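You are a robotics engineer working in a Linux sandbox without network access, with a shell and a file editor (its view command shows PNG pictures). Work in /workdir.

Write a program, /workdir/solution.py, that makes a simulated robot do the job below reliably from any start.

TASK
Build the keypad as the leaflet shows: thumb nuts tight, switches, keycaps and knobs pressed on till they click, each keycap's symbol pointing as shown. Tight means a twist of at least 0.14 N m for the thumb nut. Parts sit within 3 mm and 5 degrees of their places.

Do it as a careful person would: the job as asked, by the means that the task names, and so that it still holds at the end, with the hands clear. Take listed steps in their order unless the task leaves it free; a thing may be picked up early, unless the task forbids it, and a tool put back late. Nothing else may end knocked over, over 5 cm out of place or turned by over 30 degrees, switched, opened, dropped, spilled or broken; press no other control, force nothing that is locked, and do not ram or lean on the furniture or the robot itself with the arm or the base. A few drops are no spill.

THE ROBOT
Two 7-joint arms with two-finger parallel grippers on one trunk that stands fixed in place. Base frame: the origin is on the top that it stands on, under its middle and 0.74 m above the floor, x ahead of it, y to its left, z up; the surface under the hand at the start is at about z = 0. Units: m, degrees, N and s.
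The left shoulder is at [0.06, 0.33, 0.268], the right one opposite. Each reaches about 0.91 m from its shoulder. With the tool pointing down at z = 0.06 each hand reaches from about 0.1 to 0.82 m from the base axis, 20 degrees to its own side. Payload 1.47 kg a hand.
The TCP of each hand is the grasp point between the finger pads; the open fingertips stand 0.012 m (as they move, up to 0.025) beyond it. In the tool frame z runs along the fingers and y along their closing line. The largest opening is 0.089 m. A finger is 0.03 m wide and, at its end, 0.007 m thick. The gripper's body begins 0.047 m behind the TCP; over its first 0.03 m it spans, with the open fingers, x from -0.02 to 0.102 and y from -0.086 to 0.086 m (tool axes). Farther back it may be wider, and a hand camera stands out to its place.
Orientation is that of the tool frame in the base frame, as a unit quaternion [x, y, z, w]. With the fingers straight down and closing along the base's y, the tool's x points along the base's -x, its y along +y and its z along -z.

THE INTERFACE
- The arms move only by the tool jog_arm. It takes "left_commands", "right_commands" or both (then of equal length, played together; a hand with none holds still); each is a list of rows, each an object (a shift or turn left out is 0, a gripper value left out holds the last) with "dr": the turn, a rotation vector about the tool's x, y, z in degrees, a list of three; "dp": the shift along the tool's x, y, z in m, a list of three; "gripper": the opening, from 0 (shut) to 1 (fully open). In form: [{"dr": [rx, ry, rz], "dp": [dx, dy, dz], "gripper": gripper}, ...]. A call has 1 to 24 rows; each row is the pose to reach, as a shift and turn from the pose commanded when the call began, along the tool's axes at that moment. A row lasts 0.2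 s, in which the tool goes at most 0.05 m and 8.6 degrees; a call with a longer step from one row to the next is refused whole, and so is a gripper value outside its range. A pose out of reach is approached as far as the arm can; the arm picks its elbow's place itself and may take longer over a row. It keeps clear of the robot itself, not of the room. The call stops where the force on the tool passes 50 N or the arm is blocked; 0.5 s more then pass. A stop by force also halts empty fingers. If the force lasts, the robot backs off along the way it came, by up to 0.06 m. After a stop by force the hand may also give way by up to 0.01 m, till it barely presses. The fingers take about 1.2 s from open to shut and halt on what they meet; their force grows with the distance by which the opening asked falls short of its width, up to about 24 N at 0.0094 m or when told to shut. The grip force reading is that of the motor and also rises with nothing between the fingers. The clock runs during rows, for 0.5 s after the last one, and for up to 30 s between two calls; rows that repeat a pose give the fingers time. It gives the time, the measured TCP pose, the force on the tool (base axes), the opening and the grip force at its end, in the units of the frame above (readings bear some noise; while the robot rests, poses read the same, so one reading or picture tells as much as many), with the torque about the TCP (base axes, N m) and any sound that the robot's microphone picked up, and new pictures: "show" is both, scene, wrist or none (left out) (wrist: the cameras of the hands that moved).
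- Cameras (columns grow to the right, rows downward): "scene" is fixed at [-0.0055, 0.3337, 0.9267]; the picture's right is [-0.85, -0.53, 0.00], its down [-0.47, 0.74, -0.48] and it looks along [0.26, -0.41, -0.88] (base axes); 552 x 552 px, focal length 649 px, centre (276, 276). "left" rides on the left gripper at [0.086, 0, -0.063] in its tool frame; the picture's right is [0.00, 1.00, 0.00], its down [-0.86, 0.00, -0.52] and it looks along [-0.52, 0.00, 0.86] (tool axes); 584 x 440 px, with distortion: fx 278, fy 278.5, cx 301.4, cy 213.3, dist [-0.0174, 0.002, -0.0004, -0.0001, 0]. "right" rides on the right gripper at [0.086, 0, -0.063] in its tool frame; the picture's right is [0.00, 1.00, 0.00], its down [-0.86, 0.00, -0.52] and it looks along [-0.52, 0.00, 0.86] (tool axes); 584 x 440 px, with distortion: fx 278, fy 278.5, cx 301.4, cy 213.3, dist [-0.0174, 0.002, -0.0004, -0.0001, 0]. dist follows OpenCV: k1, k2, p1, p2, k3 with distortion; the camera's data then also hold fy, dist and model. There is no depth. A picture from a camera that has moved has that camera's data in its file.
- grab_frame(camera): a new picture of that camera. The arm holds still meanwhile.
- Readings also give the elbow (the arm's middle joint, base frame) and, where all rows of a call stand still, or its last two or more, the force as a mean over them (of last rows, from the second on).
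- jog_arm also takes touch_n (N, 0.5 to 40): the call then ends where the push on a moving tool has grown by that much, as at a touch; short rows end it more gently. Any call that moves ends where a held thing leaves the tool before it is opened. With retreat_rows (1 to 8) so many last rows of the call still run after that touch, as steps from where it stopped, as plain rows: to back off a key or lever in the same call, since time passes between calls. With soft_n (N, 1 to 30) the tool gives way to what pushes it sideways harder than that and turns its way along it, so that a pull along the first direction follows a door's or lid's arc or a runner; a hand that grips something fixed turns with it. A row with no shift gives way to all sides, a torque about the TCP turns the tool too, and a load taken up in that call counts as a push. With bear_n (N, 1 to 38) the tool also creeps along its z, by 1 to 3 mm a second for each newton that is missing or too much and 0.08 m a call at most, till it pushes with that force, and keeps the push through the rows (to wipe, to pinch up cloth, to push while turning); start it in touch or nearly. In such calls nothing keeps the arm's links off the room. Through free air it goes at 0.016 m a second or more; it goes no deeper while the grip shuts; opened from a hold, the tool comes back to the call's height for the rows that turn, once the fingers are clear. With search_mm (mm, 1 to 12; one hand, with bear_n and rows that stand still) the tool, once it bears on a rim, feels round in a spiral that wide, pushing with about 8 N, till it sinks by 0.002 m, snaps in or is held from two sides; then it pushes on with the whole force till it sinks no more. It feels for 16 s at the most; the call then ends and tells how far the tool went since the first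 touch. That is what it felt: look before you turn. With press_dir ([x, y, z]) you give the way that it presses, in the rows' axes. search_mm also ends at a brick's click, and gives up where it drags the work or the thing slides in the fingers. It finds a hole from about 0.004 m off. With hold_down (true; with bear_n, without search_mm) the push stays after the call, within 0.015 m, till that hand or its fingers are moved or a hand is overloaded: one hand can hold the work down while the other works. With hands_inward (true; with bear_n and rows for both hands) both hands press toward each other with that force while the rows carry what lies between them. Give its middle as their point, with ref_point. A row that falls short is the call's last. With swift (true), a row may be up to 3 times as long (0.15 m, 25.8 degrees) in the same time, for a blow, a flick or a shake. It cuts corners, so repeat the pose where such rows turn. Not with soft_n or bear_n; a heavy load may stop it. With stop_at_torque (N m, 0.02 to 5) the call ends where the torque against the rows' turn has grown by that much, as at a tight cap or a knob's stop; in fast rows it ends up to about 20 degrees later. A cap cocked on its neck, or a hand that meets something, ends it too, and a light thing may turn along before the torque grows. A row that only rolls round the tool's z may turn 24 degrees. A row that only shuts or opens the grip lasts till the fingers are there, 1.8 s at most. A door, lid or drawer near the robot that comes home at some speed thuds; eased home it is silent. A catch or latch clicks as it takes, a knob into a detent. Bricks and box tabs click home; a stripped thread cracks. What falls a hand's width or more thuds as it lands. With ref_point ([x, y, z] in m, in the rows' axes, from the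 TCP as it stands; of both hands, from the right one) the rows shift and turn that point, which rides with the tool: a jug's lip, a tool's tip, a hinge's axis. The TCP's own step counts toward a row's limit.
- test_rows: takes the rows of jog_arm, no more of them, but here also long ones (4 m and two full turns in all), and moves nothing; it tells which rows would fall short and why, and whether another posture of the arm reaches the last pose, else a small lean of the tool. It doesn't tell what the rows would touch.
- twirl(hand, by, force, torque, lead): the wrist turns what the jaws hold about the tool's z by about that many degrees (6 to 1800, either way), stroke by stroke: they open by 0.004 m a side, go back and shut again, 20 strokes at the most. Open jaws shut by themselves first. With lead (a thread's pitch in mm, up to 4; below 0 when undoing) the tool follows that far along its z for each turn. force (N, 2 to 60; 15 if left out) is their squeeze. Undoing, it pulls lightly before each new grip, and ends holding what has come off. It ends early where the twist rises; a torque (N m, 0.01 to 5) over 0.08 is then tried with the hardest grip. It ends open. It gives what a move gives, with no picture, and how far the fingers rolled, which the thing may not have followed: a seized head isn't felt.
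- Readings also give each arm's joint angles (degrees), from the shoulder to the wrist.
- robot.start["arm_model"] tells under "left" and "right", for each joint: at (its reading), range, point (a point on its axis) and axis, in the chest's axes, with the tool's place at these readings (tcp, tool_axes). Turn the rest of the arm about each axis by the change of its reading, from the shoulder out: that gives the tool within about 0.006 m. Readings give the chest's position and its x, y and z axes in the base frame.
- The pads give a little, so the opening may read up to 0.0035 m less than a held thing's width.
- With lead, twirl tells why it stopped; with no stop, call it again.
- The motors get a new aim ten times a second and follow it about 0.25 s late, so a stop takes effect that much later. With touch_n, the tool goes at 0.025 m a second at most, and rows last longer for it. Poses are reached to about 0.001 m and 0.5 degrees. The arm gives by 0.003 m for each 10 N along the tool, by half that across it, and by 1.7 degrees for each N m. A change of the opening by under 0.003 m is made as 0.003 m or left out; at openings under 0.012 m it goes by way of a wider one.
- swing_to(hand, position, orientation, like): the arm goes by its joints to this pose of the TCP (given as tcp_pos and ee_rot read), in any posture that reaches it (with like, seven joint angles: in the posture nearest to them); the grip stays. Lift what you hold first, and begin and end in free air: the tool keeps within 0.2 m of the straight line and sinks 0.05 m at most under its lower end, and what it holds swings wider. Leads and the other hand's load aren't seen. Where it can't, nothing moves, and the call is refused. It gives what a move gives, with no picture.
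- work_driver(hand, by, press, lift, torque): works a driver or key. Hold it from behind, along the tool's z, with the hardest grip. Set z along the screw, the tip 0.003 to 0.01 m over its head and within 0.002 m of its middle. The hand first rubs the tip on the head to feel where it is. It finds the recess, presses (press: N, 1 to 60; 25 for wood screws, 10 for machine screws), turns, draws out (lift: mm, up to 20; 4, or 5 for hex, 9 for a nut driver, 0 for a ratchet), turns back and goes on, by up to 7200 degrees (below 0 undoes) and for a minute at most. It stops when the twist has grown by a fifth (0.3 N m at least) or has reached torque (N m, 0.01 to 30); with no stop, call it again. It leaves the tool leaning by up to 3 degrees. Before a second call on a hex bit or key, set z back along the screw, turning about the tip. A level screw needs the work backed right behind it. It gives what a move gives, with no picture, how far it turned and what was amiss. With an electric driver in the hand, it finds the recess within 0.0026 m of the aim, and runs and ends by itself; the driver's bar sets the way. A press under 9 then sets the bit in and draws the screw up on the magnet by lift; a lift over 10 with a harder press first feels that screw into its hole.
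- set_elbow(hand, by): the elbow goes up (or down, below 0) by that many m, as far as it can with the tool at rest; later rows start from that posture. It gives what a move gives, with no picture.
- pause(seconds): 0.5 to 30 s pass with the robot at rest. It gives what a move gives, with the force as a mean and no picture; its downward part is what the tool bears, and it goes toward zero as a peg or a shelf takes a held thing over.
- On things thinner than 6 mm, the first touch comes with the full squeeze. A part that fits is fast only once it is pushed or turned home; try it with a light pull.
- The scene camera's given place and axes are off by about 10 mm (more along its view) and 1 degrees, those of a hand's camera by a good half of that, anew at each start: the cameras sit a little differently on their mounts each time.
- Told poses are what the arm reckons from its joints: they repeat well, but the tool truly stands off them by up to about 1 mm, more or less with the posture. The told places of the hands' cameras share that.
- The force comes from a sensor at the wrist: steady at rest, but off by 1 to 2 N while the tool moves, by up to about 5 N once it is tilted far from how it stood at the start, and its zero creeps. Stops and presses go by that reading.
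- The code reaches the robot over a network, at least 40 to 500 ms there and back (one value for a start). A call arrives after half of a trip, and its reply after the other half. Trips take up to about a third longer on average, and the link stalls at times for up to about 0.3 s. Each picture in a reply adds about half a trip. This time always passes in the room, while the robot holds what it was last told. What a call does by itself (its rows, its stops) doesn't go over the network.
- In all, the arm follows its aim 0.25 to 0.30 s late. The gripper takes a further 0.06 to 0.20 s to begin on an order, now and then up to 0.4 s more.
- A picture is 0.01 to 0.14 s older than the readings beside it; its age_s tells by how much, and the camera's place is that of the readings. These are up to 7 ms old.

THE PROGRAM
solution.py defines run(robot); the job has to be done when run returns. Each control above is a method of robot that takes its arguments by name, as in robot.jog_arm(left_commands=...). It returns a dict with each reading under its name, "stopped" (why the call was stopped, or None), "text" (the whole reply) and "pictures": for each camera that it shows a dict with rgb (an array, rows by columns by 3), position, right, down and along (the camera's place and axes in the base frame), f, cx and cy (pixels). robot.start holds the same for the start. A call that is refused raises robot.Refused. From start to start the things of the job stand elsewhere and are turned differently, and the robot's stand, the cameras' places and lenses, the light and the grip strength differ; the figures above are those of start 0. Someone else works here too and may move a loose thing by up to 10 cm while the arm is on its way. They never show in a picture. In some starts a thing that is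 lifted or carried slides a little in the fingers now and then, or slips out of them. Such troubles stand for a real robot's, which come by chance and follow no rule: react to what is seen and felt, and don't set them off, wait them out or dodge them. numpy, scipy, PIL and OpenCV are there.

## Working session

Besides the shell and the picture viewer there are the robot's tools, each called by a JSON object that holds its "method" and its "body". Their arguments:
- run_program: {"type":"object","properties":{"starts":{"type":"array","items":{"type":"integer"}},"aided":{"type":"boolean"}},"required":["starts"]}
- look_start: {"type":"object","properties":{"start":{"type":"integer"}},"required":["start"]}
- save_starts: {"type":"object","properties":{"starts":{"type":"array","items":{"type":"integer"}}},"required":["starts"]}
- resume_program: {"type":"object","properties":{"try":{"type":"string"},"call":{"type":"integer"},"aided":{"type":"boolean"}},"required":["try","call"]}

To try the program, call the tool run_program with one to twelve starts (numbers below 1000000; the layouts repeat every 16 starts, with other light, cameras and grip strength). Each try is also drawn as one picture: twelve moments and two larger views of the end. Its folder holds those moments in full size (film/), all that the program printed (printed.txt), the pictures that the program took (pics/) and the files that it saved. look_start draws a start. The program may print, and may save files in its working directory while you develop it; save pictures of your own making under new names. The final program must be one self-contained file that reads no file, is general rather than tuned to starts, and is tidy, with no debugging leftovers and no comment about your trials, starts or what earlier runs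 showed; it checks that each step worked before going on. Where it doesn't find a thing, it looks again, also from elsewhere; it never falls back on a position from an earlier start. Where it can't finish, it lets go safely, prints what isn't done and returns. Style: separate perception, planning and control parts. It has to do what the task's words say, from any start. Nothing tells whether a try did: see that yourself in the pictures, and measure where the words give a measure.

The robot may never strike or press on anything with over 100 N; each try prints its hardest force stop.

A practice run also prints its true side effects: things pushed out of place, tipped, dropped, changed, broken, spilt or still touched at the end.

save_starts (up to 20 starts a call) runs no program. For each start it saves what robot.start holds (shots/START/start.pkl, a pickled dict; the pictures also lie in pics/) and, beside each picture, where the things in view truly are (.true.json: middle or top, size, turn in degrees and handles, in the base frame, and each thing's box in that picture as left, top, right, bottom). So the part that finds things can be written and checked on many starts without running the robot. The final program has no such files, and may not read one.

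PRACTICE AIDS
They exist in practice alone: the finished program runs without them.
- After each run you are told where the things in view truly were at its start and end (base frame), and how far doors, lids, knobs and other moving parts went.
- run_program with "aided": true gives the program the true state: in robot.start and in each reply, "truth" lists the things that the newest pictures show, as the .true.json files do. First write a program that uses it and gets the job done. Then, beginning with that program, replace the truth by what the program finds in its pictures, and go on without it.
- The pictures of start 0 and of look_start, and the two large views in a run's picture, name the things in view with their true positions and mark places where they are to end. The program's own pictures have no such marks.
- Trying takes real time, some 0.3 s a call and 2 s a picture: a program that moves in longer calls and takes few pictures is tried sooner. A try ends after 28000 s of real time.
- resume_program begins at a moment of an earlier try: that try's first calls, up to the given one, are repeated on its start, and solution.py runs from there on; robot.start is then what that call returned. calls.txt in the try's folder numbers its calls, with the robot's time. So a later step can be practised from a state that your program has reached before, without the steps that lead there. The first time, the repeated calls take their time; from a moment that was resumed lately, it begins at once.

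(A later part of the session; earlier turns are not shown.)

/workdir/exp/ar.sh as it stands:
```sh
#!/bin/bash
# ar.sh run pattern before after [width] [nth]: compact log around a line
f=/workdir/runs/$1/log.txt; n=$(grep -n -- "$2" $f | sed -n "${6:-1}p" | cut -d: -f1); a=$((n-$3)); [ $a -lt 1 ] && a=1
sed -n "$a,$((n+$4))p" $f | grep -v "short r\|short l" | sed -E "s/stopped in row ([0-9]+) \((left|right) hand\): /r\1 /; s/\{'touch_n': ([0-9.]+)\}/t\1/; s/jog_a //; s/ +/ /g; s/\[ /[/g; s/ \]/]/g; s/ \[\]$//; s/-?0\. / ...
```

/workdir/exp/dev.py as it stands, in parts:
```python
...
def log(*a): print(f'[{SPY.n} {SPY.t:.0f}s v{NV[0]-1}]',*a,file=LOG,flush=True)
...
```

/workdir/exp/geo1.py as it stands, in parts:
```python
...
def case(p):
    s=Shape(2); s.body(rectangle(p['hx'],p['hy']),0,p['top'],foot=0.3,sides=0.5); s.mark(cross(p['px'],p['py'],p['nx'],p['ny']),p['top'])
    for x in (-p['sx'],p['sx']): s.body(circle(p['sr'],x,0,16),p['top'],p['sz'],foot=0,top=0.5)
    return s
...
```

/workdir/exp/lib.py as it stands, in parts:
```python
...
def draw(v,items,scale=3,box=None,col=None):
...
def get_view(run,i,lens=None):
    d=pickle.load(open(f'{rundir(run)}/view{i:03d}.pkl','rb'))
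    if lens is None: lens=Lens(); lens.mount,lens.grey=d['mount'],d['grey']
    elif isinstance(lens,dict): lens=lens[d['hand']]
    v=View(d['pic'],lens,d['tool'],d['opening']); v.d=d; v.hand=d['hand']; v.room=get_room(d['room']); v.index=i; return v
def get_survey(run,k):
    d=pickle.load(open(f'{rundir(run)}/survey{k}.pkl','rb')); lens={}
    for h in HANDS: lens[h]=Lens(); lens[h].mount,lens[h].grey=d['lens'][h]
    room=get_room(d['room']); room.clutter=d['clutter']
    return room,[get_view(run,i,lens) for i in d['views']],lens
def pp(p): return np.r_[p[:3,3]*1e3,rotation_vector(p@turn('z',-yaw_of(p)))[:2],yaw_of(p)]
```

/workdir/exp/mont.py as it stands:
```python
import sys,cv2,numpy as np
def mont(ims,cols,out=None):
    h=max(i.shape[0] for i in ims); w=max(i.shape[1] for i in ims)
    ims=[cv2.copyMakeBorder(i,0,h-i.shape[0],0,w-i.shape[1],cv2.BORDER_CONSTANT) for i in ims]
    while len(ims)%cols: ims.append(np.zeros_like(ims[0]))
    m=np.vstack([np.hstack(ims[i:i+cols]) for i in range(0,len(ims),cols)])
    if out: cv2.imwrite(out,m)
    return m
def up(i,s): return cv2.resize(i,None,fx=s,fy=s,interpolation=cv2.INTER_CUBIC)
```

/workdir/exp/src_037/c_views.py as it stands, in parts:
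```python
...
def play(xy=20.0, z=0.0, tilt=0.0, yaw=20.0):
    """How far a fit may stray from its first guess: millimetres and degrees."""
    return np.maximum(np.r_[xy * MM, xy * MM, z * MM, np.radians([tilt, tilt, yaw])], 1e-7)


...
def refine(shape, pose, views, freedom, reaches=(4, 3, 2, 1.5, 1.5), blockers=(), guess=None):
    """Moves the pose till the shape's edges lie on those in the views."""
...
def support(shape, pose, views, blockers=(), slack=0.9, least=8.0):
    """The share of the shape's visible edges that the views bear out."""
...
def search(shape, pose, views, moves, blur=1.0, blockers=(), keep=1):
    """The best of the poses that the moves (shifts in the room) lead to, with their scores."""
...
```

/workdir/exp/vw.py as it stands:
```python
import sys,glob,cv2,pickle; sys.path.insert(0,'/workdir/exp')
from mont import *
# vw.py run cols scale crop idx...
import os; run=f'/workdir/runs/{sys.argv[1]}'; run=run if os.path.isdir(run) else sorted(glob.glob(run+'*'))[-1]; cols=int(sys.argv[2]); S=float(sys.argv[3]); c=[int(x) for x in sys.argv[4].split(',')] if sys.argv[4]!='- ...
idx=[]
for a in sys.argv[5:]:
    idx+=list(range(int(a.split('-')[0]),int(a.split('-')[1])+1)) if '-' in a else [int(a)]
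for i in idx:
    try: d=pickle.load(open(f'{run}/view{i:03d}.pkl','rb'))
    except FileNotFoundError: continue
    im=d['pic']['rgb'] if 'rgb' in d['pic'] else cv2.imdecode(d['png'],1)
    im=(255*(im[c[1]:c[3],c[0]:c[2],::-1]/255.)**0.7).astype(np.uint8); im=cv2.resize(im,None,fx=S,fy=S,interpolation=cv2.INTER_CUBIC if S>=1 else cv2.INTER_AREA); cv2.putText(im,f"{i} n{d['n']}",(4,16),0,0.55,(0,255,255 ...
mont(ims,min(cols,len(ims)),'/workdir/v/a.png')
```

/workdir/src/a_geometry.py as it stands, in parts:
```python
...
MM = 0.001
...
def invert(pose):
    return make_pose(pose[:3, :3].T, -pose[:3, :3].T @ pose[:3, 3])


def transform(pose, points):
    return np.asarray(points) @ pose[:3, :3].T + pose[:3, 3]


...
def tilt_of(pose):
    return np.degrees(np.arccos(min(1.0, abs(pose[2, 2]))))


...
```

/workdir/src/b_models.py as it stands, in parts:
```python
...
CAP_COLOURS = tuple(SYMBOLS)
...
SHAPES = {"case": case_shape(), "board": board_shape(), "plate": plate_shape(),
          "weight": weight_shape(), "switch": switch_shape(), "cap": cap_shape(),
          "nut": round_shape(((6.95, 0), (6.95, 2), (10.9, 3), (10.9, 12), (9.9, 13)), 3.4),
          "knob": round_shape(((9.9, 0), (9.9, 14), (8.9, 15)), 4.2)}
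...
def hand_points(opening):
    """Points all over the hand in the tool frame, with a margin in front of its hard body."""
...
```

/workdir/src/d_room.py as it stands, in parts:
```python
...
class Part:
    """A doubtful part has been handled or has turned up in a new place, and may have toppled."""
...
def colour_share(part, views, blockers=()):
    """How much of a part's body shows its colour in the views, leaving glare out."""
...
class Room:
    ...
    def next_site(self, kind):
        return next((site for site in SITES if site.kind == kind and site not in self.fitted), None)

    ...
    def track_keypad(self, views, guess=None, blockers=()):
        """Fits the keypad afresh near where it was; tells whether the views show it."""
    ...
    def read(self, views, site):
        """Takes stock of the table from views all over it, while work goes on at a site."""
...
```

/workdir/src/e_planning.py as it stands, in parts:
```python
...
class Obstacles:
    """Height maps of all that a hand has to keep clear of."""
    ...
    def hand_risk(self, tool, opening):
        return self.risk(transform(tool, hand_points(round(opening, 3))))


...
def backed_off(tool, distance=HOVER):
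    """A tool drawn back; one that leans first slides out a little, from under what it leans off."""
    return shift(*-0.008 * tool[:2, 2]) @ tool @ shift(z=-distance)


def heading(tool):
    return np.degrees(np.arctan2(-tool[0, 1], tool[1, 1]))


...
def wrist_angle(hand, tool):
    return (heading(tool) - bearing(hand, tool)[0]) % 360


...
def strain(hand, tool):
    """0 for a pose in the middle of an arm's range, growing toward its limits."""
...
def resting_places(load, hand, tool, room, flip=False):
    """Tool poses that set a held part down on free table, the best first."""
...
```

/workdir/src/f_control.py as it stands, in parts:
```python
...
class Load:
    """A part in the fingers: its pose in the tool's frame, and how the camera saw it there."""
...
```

{"method": "run_program", "body": {"starts": [18,19,20,24,25,27,30,31], "aided": true}}

```text
start 18: the program ran to its end; ended at 1619 s after 1054 calls; force stops 1, the hardest at 50 N; side effects: none; picture: runs/040_start18/film.png
truly, at the start (base frame, m): keypad case middle [0.283, -0.03, 0.017], turned -88.0 degrees; brass weight middle [0.391, 0.22, 0.005], turned 35.0 degrees; circuit board middle [0.439, -0.032, 0.023], turned 107.0 degrees; switch plate middle [0.46, -0.198, 0.016], turned -86.0 degrees; thumb nut middle [0.251, -0.272, 0.007], turned 58.0 degrees; key switch middle [0.193, 0.232, 0.008], turned 176.0 degrees; key switch middle [0.126, 0.212, 0.008], turned -13.0 degrees; key switch middle [0.264, 0.314, 0.008], turned 53.0 degrees; key switch middle [0.222, 0.039, 0.008], turned -99.0 degrees; key switch middle [0.344, 0.053, 0.008], turned 179.0 degrees; red keycap middle [0.144, -0.095, 0.006], turned -6.0 degrees; green keycap middle [0.237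, -0.323, 0.006], turned 56.0 degrees; yellow keycap middle [0.289, -0.201, 0.006], turned -13.0 degrees; white keycap middle [0.288, -0.338, 0.006], turned -77.0 degrees; blue keycap middle [0.199, 0.145, 0.006], turned -63.0 degrees; purple keycap middle [0.314, -0.251, 0.006], turned -158.0 degrees
truly, at the end (base frame, m): keypad case middle [0.286, -0.032, 0.017], turned -90.0 degrees; circuit board middle [0.286, -0.032, 0.029], turned -89.0 degrees; switch plate middle [0.286, -0.032, 0.025], turned -89.0 degrees; thumb nut middle [0.285, 0.052, 0.033], turned 35.0 degrees; thumb nut middle [0.287, -0.116, 0.033], turned 165.0 degrees; key switch middle [0.268, -0.009, 0.029], turned -179.0 degrees; key switch middle [0.268, -0.037, 0.029], turned 0.0 degrees; key switch middle [0.267, 0.019, 0.029], turned 1.0 degrees; key switch middle [0.304, -0.008, 0.029], turned -179.0 degrees; key switch middle [0.303, 0.02, 0.029], turned -179.0 degrees; key switch middle [0.304, -0.036, 0.029], turned -180.0 degrees; red keycap middle [0.303, 0.02, 0.039], turned -89.0 degrees; green keycap middle [0.304, -0.008, 0.039], turned -89.0 degrees; yellow keycap middle [0.304, -0.036, 0.039], turned -90.0 degrees; white keycap middle [0.267, 0.019, 0.039], turned -89.0 degrees; blue keycap middle [0.268, -0.009, 0.039], turned -90.0 degrees
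Trying again, as the switch slipped out of the fingers.
Trying again, as the blue keycap slipped out of the fingers.
Trying again, as the arm was stopped on a short move.
The keypad is built.

start 19: the program ran to its end; ended at 1214 s after 693 calls; force stops 0; side effects: none; picture: runs/040_start19/film.png
truly, at the start (base frame, m): keypad case middle [0.328, -0.062, 0.017], turned -83.0 degrees; brass weight middle [0.363, 0.132, 0.005], turned -98.0 degrees; circuit board middle [0.162, -0.097, 0.02], turned 121.0 degrees; switch plate middle [0.435, -0.155, 0.016], turned -90.0 degrees; thumb nut middle [0.176, 0.088, 0.007], turned -139.0 degrees; key switch middle [0.497, 0.09, 0.008], turned 96.0 degrees; key switch middle [0.242, 0.159, 0.008], turned 134.0 degrees; key switch middle [0.353, 0.233, 0.008], turned 104.0 degrees; key switch middle [0.242, 0.058, 0.008], turned 126.0 degrees; key switch middle [0.294, 0.093, 0.008], turned -44.0 degrees; key switch middle [0.247, 0.206, 0.008], turned -115.0 degrees; red keycap middle [0.356, -0.304, 0.006], turned -161.0 degrees; green keycap middle [0.217, -0.062, 0.006], turned -112.0 degrees; yellow keycap middle [0.358, -0.348, 0.006], turned -4.0 degrees; white keycap middle [0.276, -0.269, 0.006], turned 81.0 degrees; purple keycap middle [0.324, -0.204, 0.006], turned -115.0 degrees
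truly, at the end (base frame, m): keypad case middle [0.327, -0.062, 0.017], turned -83.0 degrees; circuit board middle [0.327, -0.062, 0.029], turned -83.0 degrees; switch plate middle [0.327, -0.062, 0.025], turned -83.0 degrees; thumb nut middle [0.316, 0.021, 0.033], turned 173.0 degrees; thumb nut middle [0.337, -0.145, 0.033], turned -121.0 degrees; key switch middle [0.306, -0.04, 0.029], turned -173.0 degrees; key switch middle [0.345, -0.064, 0.029], turned 98.0 degrees; key switch middle [0.302, -0.013, 0.029], turned 97.0 degrees; key switch middle [0.338, -0.008, 0.029], turned 97.0 degrees; key switch middle [0.342, -0.036, 0.029], turned -83.0 degrees; key switch middle [0.31, -0.068, 0.029], turned -173.0 degrees; red keycap middle [0.338, -0.008, 0.039], turned -83.0 degrees; green keycap middle [0.342, -0.036, 0.039], turned -83.0 degrees; yellow keycap middle [0.345, -0.064, 0.039], turned -83.0 degrees; white keycap middle [0.302, -0.013, 0.039], turned -83.0 degrees; blue keycap middle [0.306, -0.04, 0.039], turned -82.0 degrees
The keypad is built.

start 20: the program ran to its end; ended at 1130 s after 679 calls; force stops 0; side effects: none; picture: runs/040_start20/film.png
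truly, at the start (base frame, m): keypad case middle [0.276, 0.072, 0.017], turned -99.0 degrees; brass weight middle [0.292, 0.356, 0.005], turned 164.0 degrees; circuit board middle [0.331, 0.259, 0.017], turned -14.0 degrees; switch plate middle [0.443, -0.039, 0.016], turned -94.0 degrees; thumb nut middle [0.234, -0.143, 0.007], turned 38.0 degrees; thumb nut middle [0.089, -0.126, 0.007], turned 27.0 degrees; key switch middle [0.135, 0.228, 0.008], turned -10.0 degrees; key switch middle [0.366, 0.046, 0.008], turned 75.0 degrees; key switch middle [0.124, 0.181, 0.008], turned -103.0 degrees; key switch middle [0.079, 0.148, 0.008], turned -80.0 degrees; key switch middle [0.12, 0.116, 0.008], turned 92.0 degrees; key switch middle [0.376, 0.146, 0.008], turned 106.0 degrees; red keycap middle [0.229, -0.059, 0.006], turned 44.0 degrees; green keycap middle [0.153, -0.135, 0.006], turned 175.0 degrees; yellow keycap middle [0.286, -0.082, 0.006], turned -21.0 degrees; white keycap middle [0.179, -0.214, 0.006], turned -68.0 degrees
truly, at the end (base frame, m): keypad case middle [0.273, 0.074, 0.017], turned -99.0 degrees; circuit board middle [0.274, 0.074, 0.029], turned -99.0 degrees; switch plate middle [0.273, 0.074, 0.025], turned -99.0 degrees; thumb nut middle [0.286, 0.157, 0.033], turned 9.0 degrees; thumb nut middle [0.26, -0.009, 0.033], turned 51.0 degrees; key switch middle [0.255, 0.073, 0.029], turned -9.0 degrees; key switch middle [0.299, 0.123, 0.029], turned 81.0 degrees; key switch middle [0.259, 0.101, 0.029], turned 171.0 degrees; key switch middle [0.264, 0.129, 0.029], turned -99.0 degrees; key switch middle [0.291, 0.068, 0.029], turned 171.0 degrees; key switch middle [0.295, 0.095, 0.029], turned 81.0 degrees; red keycap middle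 [0.299, 0.123, 0.039], turned -100.0 degrees; green keycap middle [0.295, 0.095, 0.039], turned -99.0 degrees; yellow keycap middle [0.291, 0.068, 0.039], turned -99.0 degrees; white keycap middle [0.264, 0.129, 0.039], turned -99.0 degrees; blue keycap middle [0.259, 0.101, 0.039], turned -99.0 degrees
The keypad is built.

start 24: the program ran to its end; ended at 1441 s after 858 calls; force stops 0; side effects: none; picture: runs/040_start24/film.png
truly, at the start (base frame, m): keypad case middle [0.252, -0.016, 0.017], turned -96.0 degrees; brass weight middle [0.203, 0.194, 0.005], turned -82.0 degrees; circuit board middle [0.435, -0.078, 0.027], turned -90.0 degrees; switch plate middle [0.435, -0.154, 0.016], turned -90.0 degrees; thumb nut middle [0.426, -0.285, 0.007], turned 24.0 degrees; thumb nut middle [0.363, -0.265, 0.007], turned -94.0 degrees; key switch middle [0.27, -0.167, 0.008], turned 120.0 degrees; key switch middle [0.4, 0.197, 0.008], turned -76.0 degrees; key switch middle [0.361, 0.211, 0.008], turned -135.0 degrees; key switch middle [0.183, -0.096, 0.008], turned 25.0 degrees; key switch middle [0.251, 0.304, 0.008], turned -80.0 degrees; key switch middle [0.145, -0.07, 0.008], turned 79.0 degrees; red keycap middle [0.324, -0.183, 0.006], turned -104.0 degrees; green keycap middle [0.275, -0.316, 0.006], turned -119.0 degrees; yellow keycap middle [0.256, -0.228, 0.006], turned -159.0 degrees; blue keycap middle [0.319, -0.027, 0.006], turned -103.0 degrees
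truly, at the end (base frame, m): keypad case middle [0.252, -0.019, 0.017], turned -95.0 degrees; circuit board middle [0.252, -0.018, 0.029], turned -95.0 degrees; switch plate middle [0.252, -0.019, 0.025], turned -95.0 degrees; thumb nut middle [0.245, -0.103, 0.033], turned 25.0 degrees; thumb nut middle [0.259, 0.065, 0.033], turned -82.0 degrees; key switch middle [0.272, 0.004, 0.029], turned 85.0 degrees; key switch middle [0.236, 0.007, 0.029], turned -95.0 degrees; key switch middle [0.239, 0.035, 0.029], turned 175.0 degrees; key switch middle [0.274, 0.032, 0.029], turned -5.0 degrees; key switch middle [0.27, -0.024, 0.029], turned 85.0 degrees; red keycap middle [0.274, 0.032, 0.039], turned -95.0 degrees; green keycap middle [0.272, 0.004, 0.039], turned -95.0 degrees; yellow keycap middle [0.27, -0.024, 0.039], turned -95.0 degrees; white keycap middle [0.239, 0.035, 0.039], turned -95.0 degrees; blue keycap middle [0.236, 0.007, 0.039], turned -95.0 degrees; purple keycap middle [0.234, -0.021, 0.039], turned -95.0 degrees
Trying again, as no plate is in sight.
Trying again, as the switch isn't in its place.
Trying again, as the switch isn't in its place.
The keypad is built.

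start 25: the program ran to its end; ended at 1181 s after 719 calls; force stops 0; side effects: none; picture: runs/040_start25/film.png
truly, at the start (base frame, m): keypad case middle [0.284, 0.161, 0.017], turned -96.0 degrees; brass weight middle [0.307, 0.379, 0.005], turned -99.0 degrees; circuit board middle [0.426, 0.347, 0.022], turned 88.0 degrees; switch plate middle [0.428, 0.029, 0.016], turned -90.0 degrees; thumb nut middle [0.2, 0.052, 0.007], turned 162.0 degrees; thumb nut middle [0.361, 0.157, 0.007], turned -49.0 degrees; key switch middle [0.216, 0.33, 0.008], turned -109.0 degrees; key switch middle [0.146, 0.475, 0.008], turned 65.0 degrees; key switch middle [0.308, 0.304, 0.008], turned -176.0 degrees; key switch middle [0.356, 0.377, 0.008], turned 123.0 degrees; key switch middle [0.203, 0.387, 0.008], turned -97.0 degrees; green keycap middle [0.205, 0.118, 0.006], turned -37.0 degrees; yellow keycap middle [0.289, -0.004, 0.006], turned 167.0 degrees; white keycap middle [0.332, -0.122, 0.006], turned -82.0 degrees; blue keycap middle [0.491, 0.169, 0.006], turned -75.0 degrees; purple keycap middle [0.332, -0.047, 0.006], turned 93.0 degrees
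truly, at the end (base frame, m): keypad case middle [0.281, 0.164, 0.017], turned -95.0 degrees; circuit board middle [0.281, 0.164, 0.029], turned -95.0 degrees; switch plate middle [0.281, 0.164, 0.025], turned -95.0 degrees; thumb nut middle [0.289, 0.247, 0.033], turned 150.0 degrees; thumb nut middle [0.273, 0.08, 0.033], turned -84.0 degrees; key switch middle [0.267, 0.217, 0.029], turned -95.0 degrees; key switch middle [0.265, 0.189, 0.029], turned 85.0 degrees; key switch middle [0.262, 0.161, 0.029], turned -5.0 degrees; key switch middle [0.301, 0.186, 0.029], turned 175.0 degrees; key switch middle [0.303, 0.214, 0.029], turned 85.0 degrees; key switch middle [0.298, 0.158, 0.029], turned -95.0 degrees; red keycap middle [0.303, 0.214, 0.039], turned -95.0 degrees; green keycap middle [0.301, 0.186, 0.039], turned -96.0 degrees; yellow keycap middle [0.298, 0.158, 0.039], turned -95.0 degrees; white keycap middle [0.267, 0.217, 0.039], turned -95.0 degrees; blue keycap middle [0.265, 0.189, 0.039], turned -95.0 degrees
The keypad is built.

start 27: the program ran to its end; ended at 1337 s after 808 calls; force stops 0; side effects: none; picture: runs/040_start27/film.png
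truly, at the start (base frame, m): keypad case middle [0.315, -0.074, 0.017], turned -89.0 degrees; brass weight middle [0.379, 0.177, 0.005], turned -90.0 degrees; circuit board middle [0.385, 0.201, 0.019], turned -7.0 degrees; switch plate middle [0.435, -0.155, 0.016], turned -90.0 degrees; thumb nut middle [0.427, -0.294, 0.007], turned 57.0 degrees; thumb nut middle [0.23, -0.213, 0.007], turned 17.0 degrees; key switch middle [0.368, 0.089, 0.008], turned -14.0 degrees; key switch middle [0.249, 0.247, 0.008], turned 84.0 degrees; key switch middle [0.212, 0.224, 0.008], turned 177.0 degrees; key switch middle [0.321, -0.199, 0.008], turned 107.0 degrees; key switch middle [0.104, -0.02, 0.008], turned -54.0 degrees; key switch middle [0.31, 0.099, 0.008], turned 5.0 degrees; red keycap middle [0.36, -0.299, 0.006], turned 38.0 degrees; green keycap middle [0.163, -0.314, 0.006], turned 155.0 degrees; yellow keycap middle [0.495, -0.06, 0.006], turned 101.0 degrees; white keycap middle [0.088, -0.231, 0.006], turned 147.0 degrees
truly, at the end (base frame, m): keypad case middle [0.311, -0.074, 0.017], turned -90.0 degrees; circuit board middle [0.311, -0.074, 0.029], turned -91.0 degrees; switch plate middle [0.31, -0.074, 0.025], turned -90.0 degrees; thumb nut middle [0.311, 0.01, 0.033], turned 44.0 degrees; thumb nut middle [0.31, -0.158, 0.033], turned 17.0 degrees; key switch middle [0.293, -0.05, 0.029], turned 0.0 degrees; key switch middle [0.292, -0.078, 0.029], turned 180.0 degrees; key switch middle [0.329, -0.051, 0.029], turned 90.0 degrees; key switch middle [0.328, -0.079, 0.029], turned 0.0 degrees; red keycap middle [0.329, -0.023, 0.039], turned -90.0 degrees; green keycap middle [0.329, -0.051, 0.039], turned -90.0 degrees; yellow keycap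 middle [0.328, -0.079, 0.039], turned -90.0 degrees; white keycap middle [0.293, -0.022, 0.039], turned -90.0 degrees; blue keycap middle [0.293, -0.05, 0.039], turned -91.0 degrees; purple keycap middle [0.292, -0.078, 0.039], turned -91.0 degrees; dial knob middle [0.294, -0.118, 0.036], turned -125.0 degrees
The keypad is built.

start 30: the program ran to its end; ended at 1264 s after 741 calls; force stops 0; side effects: none; picture: runs/040_start30/film.png
truly, at the start (base frame, m): keypad case middle [0.245, -0.037, 0.017], turned -91.0 degrees; brass weight middle [0.003, 0.092, 0.005], turned -146.0 degrees; circuit board middle [0.356, 0.092, 0.014], turned -11.0 degrees; switch plate middle [0.38, -0.116, 0.016], turned -101.0 degrees; thumb nut middle [0.262, 0.175, 0.007], turned 117.0 degrees; thumb nut middle [0.17, -0.066, 0.007], turned -151.0 degrees; key switch middle [0.171, 0.011, 0.008], turned -163.0 degrees; key switch middle [0.129, -0.061, 0.008], turned 132.0 degrees; key switch middle [0.15, 0.083, 0.008], turned -82.0 degrees; key switch middle [0.301, 0.342, 0.008], turned 132.0 degrees; key switch middle [0.105, 0.106, 0.008], turned 64.0 degrees; key switch middle [0.218, 0.139, 0.008], turned -79.0 degrees; red keycap middle [0.174, -0.185, 0.006], turned -10.0 degrees; green keycap middle [0.158, -0.287, 0.006], turned -174.0 degrees; yellow keycap middle [0.073, -0.049, 0.006], turned -126.0 degrees; white keycap middle [0.316, -0.127, 0.006], turned -165.0 degrees
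truly, at the end (base frame, m): keypad case middle [0.243, -0.038, 0.017], turned -91.0 degrees; circuit board middle [0.244, -0.037, 0.029], turned -91.0 degrees; switch plate middle [0.244, -0.037, 0.025], turned -91.0 degrees; thumb nut middle [0.245, 0.046, 0.033], turned 27.0 degrees; thumb nut middle [0.241, -0.122, 0.033], turned 171.0 degrees; key switch middle [0.263, 0.015, 0.029], turned 179.0 degrees; key switch middle [0.262, -0.013, 0.029], turned 89.0 degrees; key switch middle [0.261, -0.041, 0.029], turned -91.0 degrees; key switch middle [0.225, -0.041, 0.029], turned 89.0 degrees; key switch middle [0.226, -0.013, 0.029], turned 89.0 degrees; key switch middle [0.227, 0.015, 0.029], turned -91.0 degrees; red keycap middle [0.263, 0.015, 0.039], turned -92.0 degrees; green keycap middle [0.262, -0.013, 0.039], turned -91.0 degrees; yellow keycap middle [0.261, -0.041, 0.039], turned -91.0 degrees; white keycap middle [0.227, 0.015, 0.039], turned -91.0 degrees; blue keycap middle [0.226, -0.013, 0.039], turned -91.0 degrees
The keypad is built.

start 31: the program ran to its end; ended at 1494 s after 795 calls; force stops 0; side effects: none; picture: runs/040_start31/film.png
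truly, at the start (base frame, m): keypad case middle [0.295, 0.06, 0.017], turned -90.0 degrees; brass weight middle [0.295, 0.214, 0.005], turned -88.0 degrees; circuit board middle [0.415, -0.165, 0.018], turned -47.0 degrees; switch plate middle [0.452, -0.036, 0.016], turned -92.0 degrees; thumb nut middle [0.247, -0.123, 0.007], turned -59.0 degrees; thumb nut middle [0.374, 0.12, 0.007], turned -174.0 degrees; key switch middle [0.431, 0.375, 0.008], turned -113.0 degrees; key switch middle [0.377, 0.034, 0.008], turned 178.0 degrees; key switch middle [0.203, 0.109, 0.008], turned 21.0 degrees; key switch middle [0.119, 0.133, 0.008], turned -43.0 degrees; key switch middle [0.201, 0.318, 0.008], turned 11.0 degrees; key switch middle [0.146, 0.264, 0.008], turned -77.0 degrees; red keycap middle [0.238, 0.164, 0.006], turned 11.0 degrees; green keycap middle [0.266, -0.233, 0.006], turned 103.0 degrees; yellow keycap middle [0.302, -0.179, 0.006], turned 48.0 degrees; white keycap middle [0.162, -0.16, 0.006], turned -88.0 degrees
truly, at the end (base frame, m): keypad case middle [0.294, 0.06, 0.017], turned -89.0 degrees; circuit board middle [0.294, 0.061, 0.029], turned -90.0 degrees; switch plate middle [0.294, 0.061, 0.025], turned -90.0 degrees; thumb nut middle [0.295, -0.024, 0.033], turned -151.0 degrees; thumb nut middle [0.293, 0.144, 0.033], turned 130.0 degrees; key switch middle [0.312, 0.057, 0.029], turned -180.0 degrees; key switch middle [0.312, 0.085, 0.029], turned -179.0 degrees; key switch middle [0.311, 0.113, 0.029], turned 1.0 degrees; key switch middle [0.275, 0.112, 0.029], turned -90.0 degrees; key switch middle [0.276, 0.084, 0.029], turned 0.0 degrees; key switch middle [0.276, 0.056, 0.029], turned -90.0 degrees; red keycap middle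 [0.311, 0.113, 0.039], turned -89.0 degrees; green keycap middle [0.312, 0.085, 0.039], turned -89.0 degrees; yellow keycap middle [0.312, 0.057, 0.039], turned -90.0 degrees; white keycap middle [0.275, 0.112, 0.039], turned -89.0 degrees; blue keycap middle [0.276, 0.084, 0.039], turned -89.0 degrees
Trying again, as the switch isn't where it was.
The keypad is built.
```

```bash
cd /workdir; cp -r src exp/src_040; exp/ar.sh 040_start18 "blue keycap slipped" 3 34 200 | cut -c1-230
```

```text
[714 v151] l t4 z 28.2 F [-0.3, 1.5, 0.3] w 31.7
[716 v152] inhand blue rest sup 0.69 d(tool) [-0.05 0.15 0.] [0 0 -0.] 
[719 v152] l {} z 80.7 F [0.0, 1.4, 0.5] w 0.0 part [-64.3 -31.55 53.03 -0.49 0.14 6.32] ['heard: thud', 'r4 the held thing left the tool']
[719 v152] SETBACK the blue keycap slipped out of the fingers
[772 v168] track True sup 0.73 d [-0.33 -0.08 0.08 -0.03] z -0.4
[772 v168] inspect blue none
[781 v171] ROUND blue True views [169, 170, 171] sup 0.66 col 0.95 from [191.43 84.69 5.21] to [192.15 86.49 5.72] tilt 180 
[781 v171] SURVEY 4 cpu 22 views 16 mem 404 case [282.95 -30.66 -0.36 -87.84] missing {}
[784 v171] swing r {} z 220.2 F [-1.5, 0.8, -0.9] w 88.7
[785 v171] CHOOSE blue [192.14 86.53 10.92 19.89] right flip cost 0.0 head 20 wrist 306 tilt 10 open 32 spin 0 span 0.330
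[789 v172] closer blue True sup 0.60 d [0.02 0.35 0 0 0 -0.08] z 10.9 col 0.90 sym [0.42 0.41]
[791 v172] r t5 z 48.6 F [-1.6, 0.9, -0.7] w 31.1
[792 v173] closer blue True sup 0.67 d [0.29 0.02 0 0 0 -0.09] z 10.9 col 0.81 sym [-0.03 -0.12]
[793 v173] r t4 z 28.4 F [-1.5, 0.7, -0.7] w 31.1
[795 v174] inhand blue rest sup 0.62 d(tool) [-0.34 -0.03 0.06] [0 0 -0.] 
[804 v174] r {} z 50.0 F [-2.6, 0.5, 3.5] w 18.0 part [-131.78 -92.7 34.02 -76.14 -123.4 58.42] ['r4 the force on the tool passed its limit at 50 N (the readings are from after the stop)']
[805 v174] NOT ARRIVED right [3.55 2. -1.7 -0.09 -0.88 -0.42] J [40.9, 29.7, 5.7, 124.7, 64.1, 69.4, -153.0] rows 1
[805 v174] SETBACK the arm was stopped on a short move
[809 v174] swing r {} z 220.0 F [-1.5, 0.7, -0.7] w 18.0 part [16.55 -51.38 201.25 111.62 139.71 51.36]
[813 v174] r t2 z 27.5 F [-1.7, 0.3, 0.4] w 18.0 part [-12.82 -79.02 10.47 95.7 152.14 57.83] ['r8 touch']
[815 v174] SET DOWN blue [203.5 -20.83 10.11 155.64 -89.9 -30.01] 
[866 v190] track True sup 0.70 d [1.62 3.04 -0.18 -1.35] z -0.5
[866 v190] inspect blue none
[869 v190] swing l {} z 219.6 F [0.1, 1.1, 0.1] w 88.4
[878 v193] ROUND blue True views [191, 192, 193] sup 0.68 col 0.95 from [203.16 -19.96 5.25] to [203.22 -20.03 5.43] tilt 180 
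[878 v193] SURVEY 5 cpu 30 views 16 mem 404 case [286.05 -32.17 -0.54 -89.19] missing {}
[879 v193] CHOOSE blue [203.2 -20.02 10.63 60.5] left flip cost 0.0 head 61 wrist 130 tilt 10 open 32 spin 0 span 0.339
[883 v194] closer blue True sup 0.64 d [-0.06 0.09 0.01 0 0 0.87] z 10.6 col 0.92 sym [0.5 0.46]
[885 v194] l t5 z 48.5 F [-0.1, 1.3, -0.3] w 31.7
[886 v195] closer blue True sup 0.71 d [0.09 0.28 0.01 0 0 0.38] z 10.6 col 0.77 sym [-0.01 -0.1]
[887 v195] l t4 z 28.7 F [0.0, 1.2, -0.5] w 31.7
[889 v196] inhand blue rest sup 0.73 d(tool) [-0.31 0.15 0.06] [0 0 -0.] 
[894 v196] l t2 z 26.6 F [1.1, 3.0, 5.5] w 18.0 part [-99.24 -99.81 10.54 -99.77 103.11 133.87] ['r8 touch']
[899 v196] swing l {} z 220.8 F [-0.3, 1.6, 0.0] w 30.1
[908 v199] ROUND blue True views [197, 198, 199] sup 0.80 col 0.95 from [181.33 62.11 5.2] to [181.27 62.53 7.96] tilt 100 
[908 v199] SET DOWN blue [184.89 66.16 8.83 70.23 -70.66 -45.04] flip
[909 v199] CHOOSE blue [184.89 66.16 8.83 -45.04] left flip cost 0.0 head 45 wrist 113 tilt 10 open 32 spin 0 span 0.242
[913 v200] closer blue True sup 0.84 d [0.06 -0.02 -0.11 0 -0.64 0.11] z 8.8 col 1.00 sym [0.86 0.73]
```

```bash
cd /workdir; exp/ar.sh 040_start24 "isn't in its place" 12 18 170
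```

```text
[418 v98] l t4 z 31.3 F [-0.1, -0.5, 0.6] w 27.9
[420 v99] inhand switch rest sup 0.51 d(tool) [0.29 -0.09 0.] [0 0 0.] true d[-0.23 0 0.5] yaw -136.0 tilt 0
[425 v100] inhand switch air sup 0.77 d(tool) [0 0 0.2] [-0.14 0.82 0.] true d[0.29 -0.21 0.79] yaw 175.0 tilt 0
[425 v100] track True sup 0.87 d [-0.58 -0.09 0.3 -0.38] z -0.3
[426 v100] l t3 z 55.0 F [0.7, 0.1, 0.4] w 13.6 part [-52.25 -18.22 23.93 0 0 89.95] ['r6 touch']
[427 v100] l {} z 54.5 F [0.5, 0.4, 4.7] w 13.6 part [-52.2 -18.17 23.43 0.08 0.09 89.95]
[428 v100] l {} z 54.3 F [-0.5, 2.4, 12.9] w 13.6 part [-52.11 -18.06 23.23 0.08 0.09 89.95]
[429 v100] l {} z 53.2 F [-1.3, 4.3, 20.1] w 13.6 part [-52.41 -18.2 22.13 0.09 -0.08 89.95] ['heard: snap']
[430 v100] l {} z 53.2 F [2.0, 1.5, 1.0] w 13.6 part [-52.49 -18.3 22.13 0.08 0.09 90.04]
[430 v100] PRESSED 22 True
[433 v101] track True sup 0.83 d [-0.15 -0.51 0.08 0.21] z -0.3
[433 v101] inspect switch none
[433 v101] SETBACK the switch isn't in its place
[437 v101] swing l {} z 219.8 F [0.3, -0.4, 0.5] w 20.5
[489 v117] track True sup 0.69 d [0.36 0.09 -0.42 0.29] z -0.7
[489 v117] inspect switch [0.12 -0.21 -0.94 0 0 -0.42] sup 0.55 col 0.77 true d[1.61 -0.25 1.12] yaw 174.0 tilt 0
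[489 v117] SURVEY 4 cpu 16 views 16 mem 412 case [251.74 -16.09 -0.67 -95.29] missing {} odd
[493 v117] r t3 z 61.3 F [0.4, -0.6, 0.9] w 0.0 ['r10 touch']
[493 v117] top 37.5
[494 v117] r {} z 61.1 F [-0.3, 0.4, 4.6] w 0.0
[495 v117] r {} z 60.9 F [-3.0, -3.3, 13.9] w 0.0
[496 v117] r {} z 60.8 F [-1.4, -2.7, 18.1] w 0.0
[497 v117] r {} z 60.7 F [-2.4, -2.0, 23.1] w 0.0
[498 v117] r {} z 60.6 F [-2.3, -2.6, 30.4] w 0.0
[499 v117] r {} z 60.6 F [-2.3, -3.4, 35.0] w 0.0
[500 v117] r {} z 61.2 F [-1.9, 0.4, 2.0] w 0.0
[500 v117] PRESSED 34 False
[503 v118] track True sup 0.83 d [0.08 0.37 0.31 0.08] z -0.4
[503 v118] inspect switch [0.02 0.13 0.31 0 0 -0.58] sup 0.58 col 0.44 true d[0.97 -0.19 -0.44] yaw 174.0 tilt 0
[503 v118] STEP 12 click_on ('switch', -24, -18) call 503
[506 v118] CHOOSE switch [400.22 196.24 0 14.98] left fit cost 0.4 head 105 wrist 126 tilt 0 open 28 spin 90 span 0.290
```

```bash
cd /workdir/exp; cat > t40.py <<'EOF'
from lib import *
import re
L=open('../runs/040_start24/log.txt').read()
ids=[int(m) for m in re.findall(r"v(\d+)\]   inspect switch none",L)]; print(ids)
ims=[]
for i in ids:
    v=get_view('040_start24',i); room=v.room; site=room.next_site('switch')
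    cover=Part(site.kind, room.case.pose@site.seat).blockers; room.track_keypad([v],blockers=cover)
    shape,seat=SHAPES['switch'],room.case.pose@site.seat
    others=[b for o in room.fitted if o!=site for b in Part(o.kind,room.case.pose@o.seat).blockers]
    rises=np.outer(np.arange(-1,site.rim-site.z+1,0.5),(0,0,MM))
    pose=refine(shape,search(shape,seat,[v],rises,1.0,others)[0][1],[v],play(0.5,2,0,3),(2,1.5,1.5),others)
    p=Part('switch',pose); print(i,pp(invert(seat)@pose),'sup',support(shape,pose,[v],others),'col',colour_share(p,[v],others))
    ims+=[draw(v,[(shape,pose)],4,(400,400))]
cv2.imwrite('../v/a.png',np.hstack(ims))
# statistics
import glob,collections
S=collections.defaultdict(list)
for f in glob.glob('../runs/0[34]*/log.txt'):
    for k,s,c in re.findall(r"inspect (\w+) \[.*?\] sup ([\d.]+) col ([\d.]+)",open(f).read()): S['cap' if k in CAP_COLOURS else k].append((float(s),float(c)))
for k,v in S.items(): print(k,len(v),np.percentile(v,[0,2,10,50],axis=0).T)
EOF
python3 t40.py; python3 vw.py 040_start18 2 0.8 - 172 174; cp ../v/a.png ../v/b.png; python3 t40.py >/dev/null; grep -n "\] \+short\|805 " ../runs/040_start18/log.txt | awk -F'[][ ]' '$2>=795 && $2<=805' | cut -c1-160
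```

```text
[101, 123]
101 [-0.1   0.17  0.14 -0.   -0.    0.  ] sup 0.629294863722681 col 0.2222222222222222
123 [-0.15  0.07  0.05  0.   -0.   -0.37] sup 0.558064318205075 col 0.2222222222222222
board 29 [[0.84 0.86 0.88 0.92]
 [0.87 0.88 0.92 1.  ]]
plate 29 [[0.9  0.91 0.92 0.95]
 [0.89 0.9  0.92 0.97]]
nut 291 [[0.36 0.64 0.7  0.77]
 [0.28 0.28 0.76 0.93]]
switch 165 [[0.43 0.46 0.54 0.61]
 [0.   0.4  0.44 0.82]]
cap 135 [[0.53 0.57 0.66 0.77]
 [0.47 0.63 0.67 0.81]]
knob 46 [[0.55 0.63 0.69 0.75]
 [0.53 0.86 0.99 1.  ]]
weight 2 [[0.46 0.47 0.5  0.66]
 [0.87 0.87 0.88 0.94]]
347:[805 1308s v174]   NOT ARRIVED right [ 3.55  2.   -1.7  -0.09 -0.88 -0.42] J [40.9, 29.7, 5.7, 124.7, 64.1, 69.4, -153.0] rows 1
348:[805 1308s v174] SETBACK the arm was stopped on a short move
```

View /workdir/v/a.png

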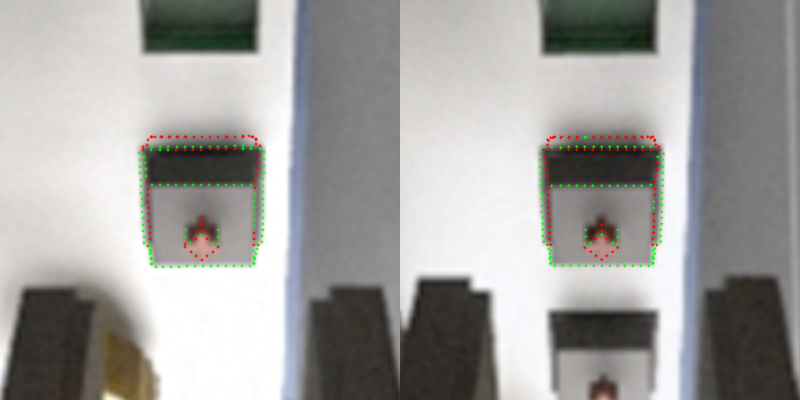

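```bash
cd /workdir/exp; cat > t41.py <<'EOF'
from lib import *
v=get_view('040_start18',174); room=v.room; room.clutter=get_survey('040_start18',4)[0].clutter
part=[p for p in room.loose if p.kind=='blue'][0]; room.loose.remove(part)
held=invert(v.tool)@part.pose; load=Load(part,0.018,held,held)
pl=resting_places(load,'right',backed_off(v.tool),room,True); ob=Obstacles(room,part)
for g in pl[:6]:
    print(pp(invert(room.case.pose)@g@held)[:3],'head %.0f tilt %.0f wrist %.0f'%(heading(g),tilt_of(g),wrist_angle('right',g)),'risk %.1f strain %.1f'%(ob.hand_risk(g,0.03),strain('right',g)),'tcp',g[:3,3]*1e3)
g=min(pl,key=lambda g:np.linalg.norm(pp(invert(room.case.pose)@g@held)[:2]-(-131.8,-92.7)))
print('chosen',[i for i,x in enumerate(pl) if x is g])
for z in (-41,-77,-100,-150,-200,-270): print(z,transform(invert(room.case.pose)@g,np.array([[0,0,z*MM]]))*1e3)
P=transform(invert(room.case.pose)@g,hand_points(0.018))*1e3; m=(abs(P[:,0])<110)&(abs(P[:,1])<45); print(np.c_[P[m],hand_points(0.018)[m]*1e3][np.argsort(P[m][:,2])[:6]])
EOF
python3 t41.py; grep -n "^\[\(79[5-9]\|80[0-4]\) " ../runs/040_start18/log.txt | cut -c1-150; ls ../runs/040_start18/film | head -20 | tr '\n' ' '; sed -n '797,805p' ../runs/040_start18/calls.txt | cut -c1-200
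```

```text
[-153.34  -80.88   10.54] head -30 tilt 64 wrist 258 risk 0.0 strain 0.2 tcp [207.91 112.49  26.13]
[-96.31 -94.38  10.54] head 0 tilt 64 wrist 289 risk 0.0 strain 0.5 tcp [198.53  61.72  26.13]
[-154.98  -92.33   10.54] head -15 tilt 64 wrist 272 risk 0.0 strain 0.5 tcp [197.83 116.94  26.13]
[-120.62 -103.48   10.54] head 180 tilt 64 wrist 104 risk 0.0 strain 0.0 tcp [161.47  86.28  26.13]
[-185.14    3.59   10.54] head -45 tilt 64 wrist 251 risk 0.0 strain 0.3 tcp [288.91 144.7   26.13]
[ -61.95 -105.53   10.54] head 165 tilt 64 wrist 91 risk 0.0 strain 0.0 tcp [162.17  31.06  26.13]
chosen [3]
-41 [[-122.82 -153.81   44.46]]
-77 [[-124.04 -186.15   60.24]]
-100 [[-124.82 -206.8    70.32]]
-150 [[-126.52 -251.71   92.24]]
-200 [[-128.21 -296.62  114.16]]
-270 [[-130.58 -359.49  144.85]]
[]
345:[795 1295s v174]   inhand blue rest sup 0.62 d(tool) [-0.34 -0.03  0.06] [ 0.  0. -0.] 
346:[804 1308s v174]    jog_a r {} z 50.0 F [-2.6, 0.5, 3.5] w 18.0 part [-131.78  -92.7    34.02  -76.14 -123.4    58.42] ['stopped in row 4 (right h
00_0s.png 01_30s.png 02_93s.png 03_123s.png 04_180s.png 05_225s.png 06_415s.png 07_659s.png 08_899s.png 09_1110s.png 10_1469s.png 11_1619s.png 797 1297.8 s test_rows
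798 1301.0 s jog_arm
799 1301.8 s jog_arm
800 1303.2 s jog_arm
801 1304.0 s jog_arm
802 1305.4 s jog_arm
803 1306.2 s jog_arm
804 1307.7 s jog_arm
805 1308.5 s jog_arm
```

```bash
cd /workdir && ls && wc -l src/*.py
```

```text
__pycache__
exp
pics
runs
shots
solution.py
src
start0
v
   199 src/a_geometry.py
   239 src/b_models.py
   263 src/c_views.py
   330 src/d_detection.py
   270 src/d_room.py
   382 src/e_planning.py
   210 src/f_control.py
   504 src/g_job.py
  2397 total
```

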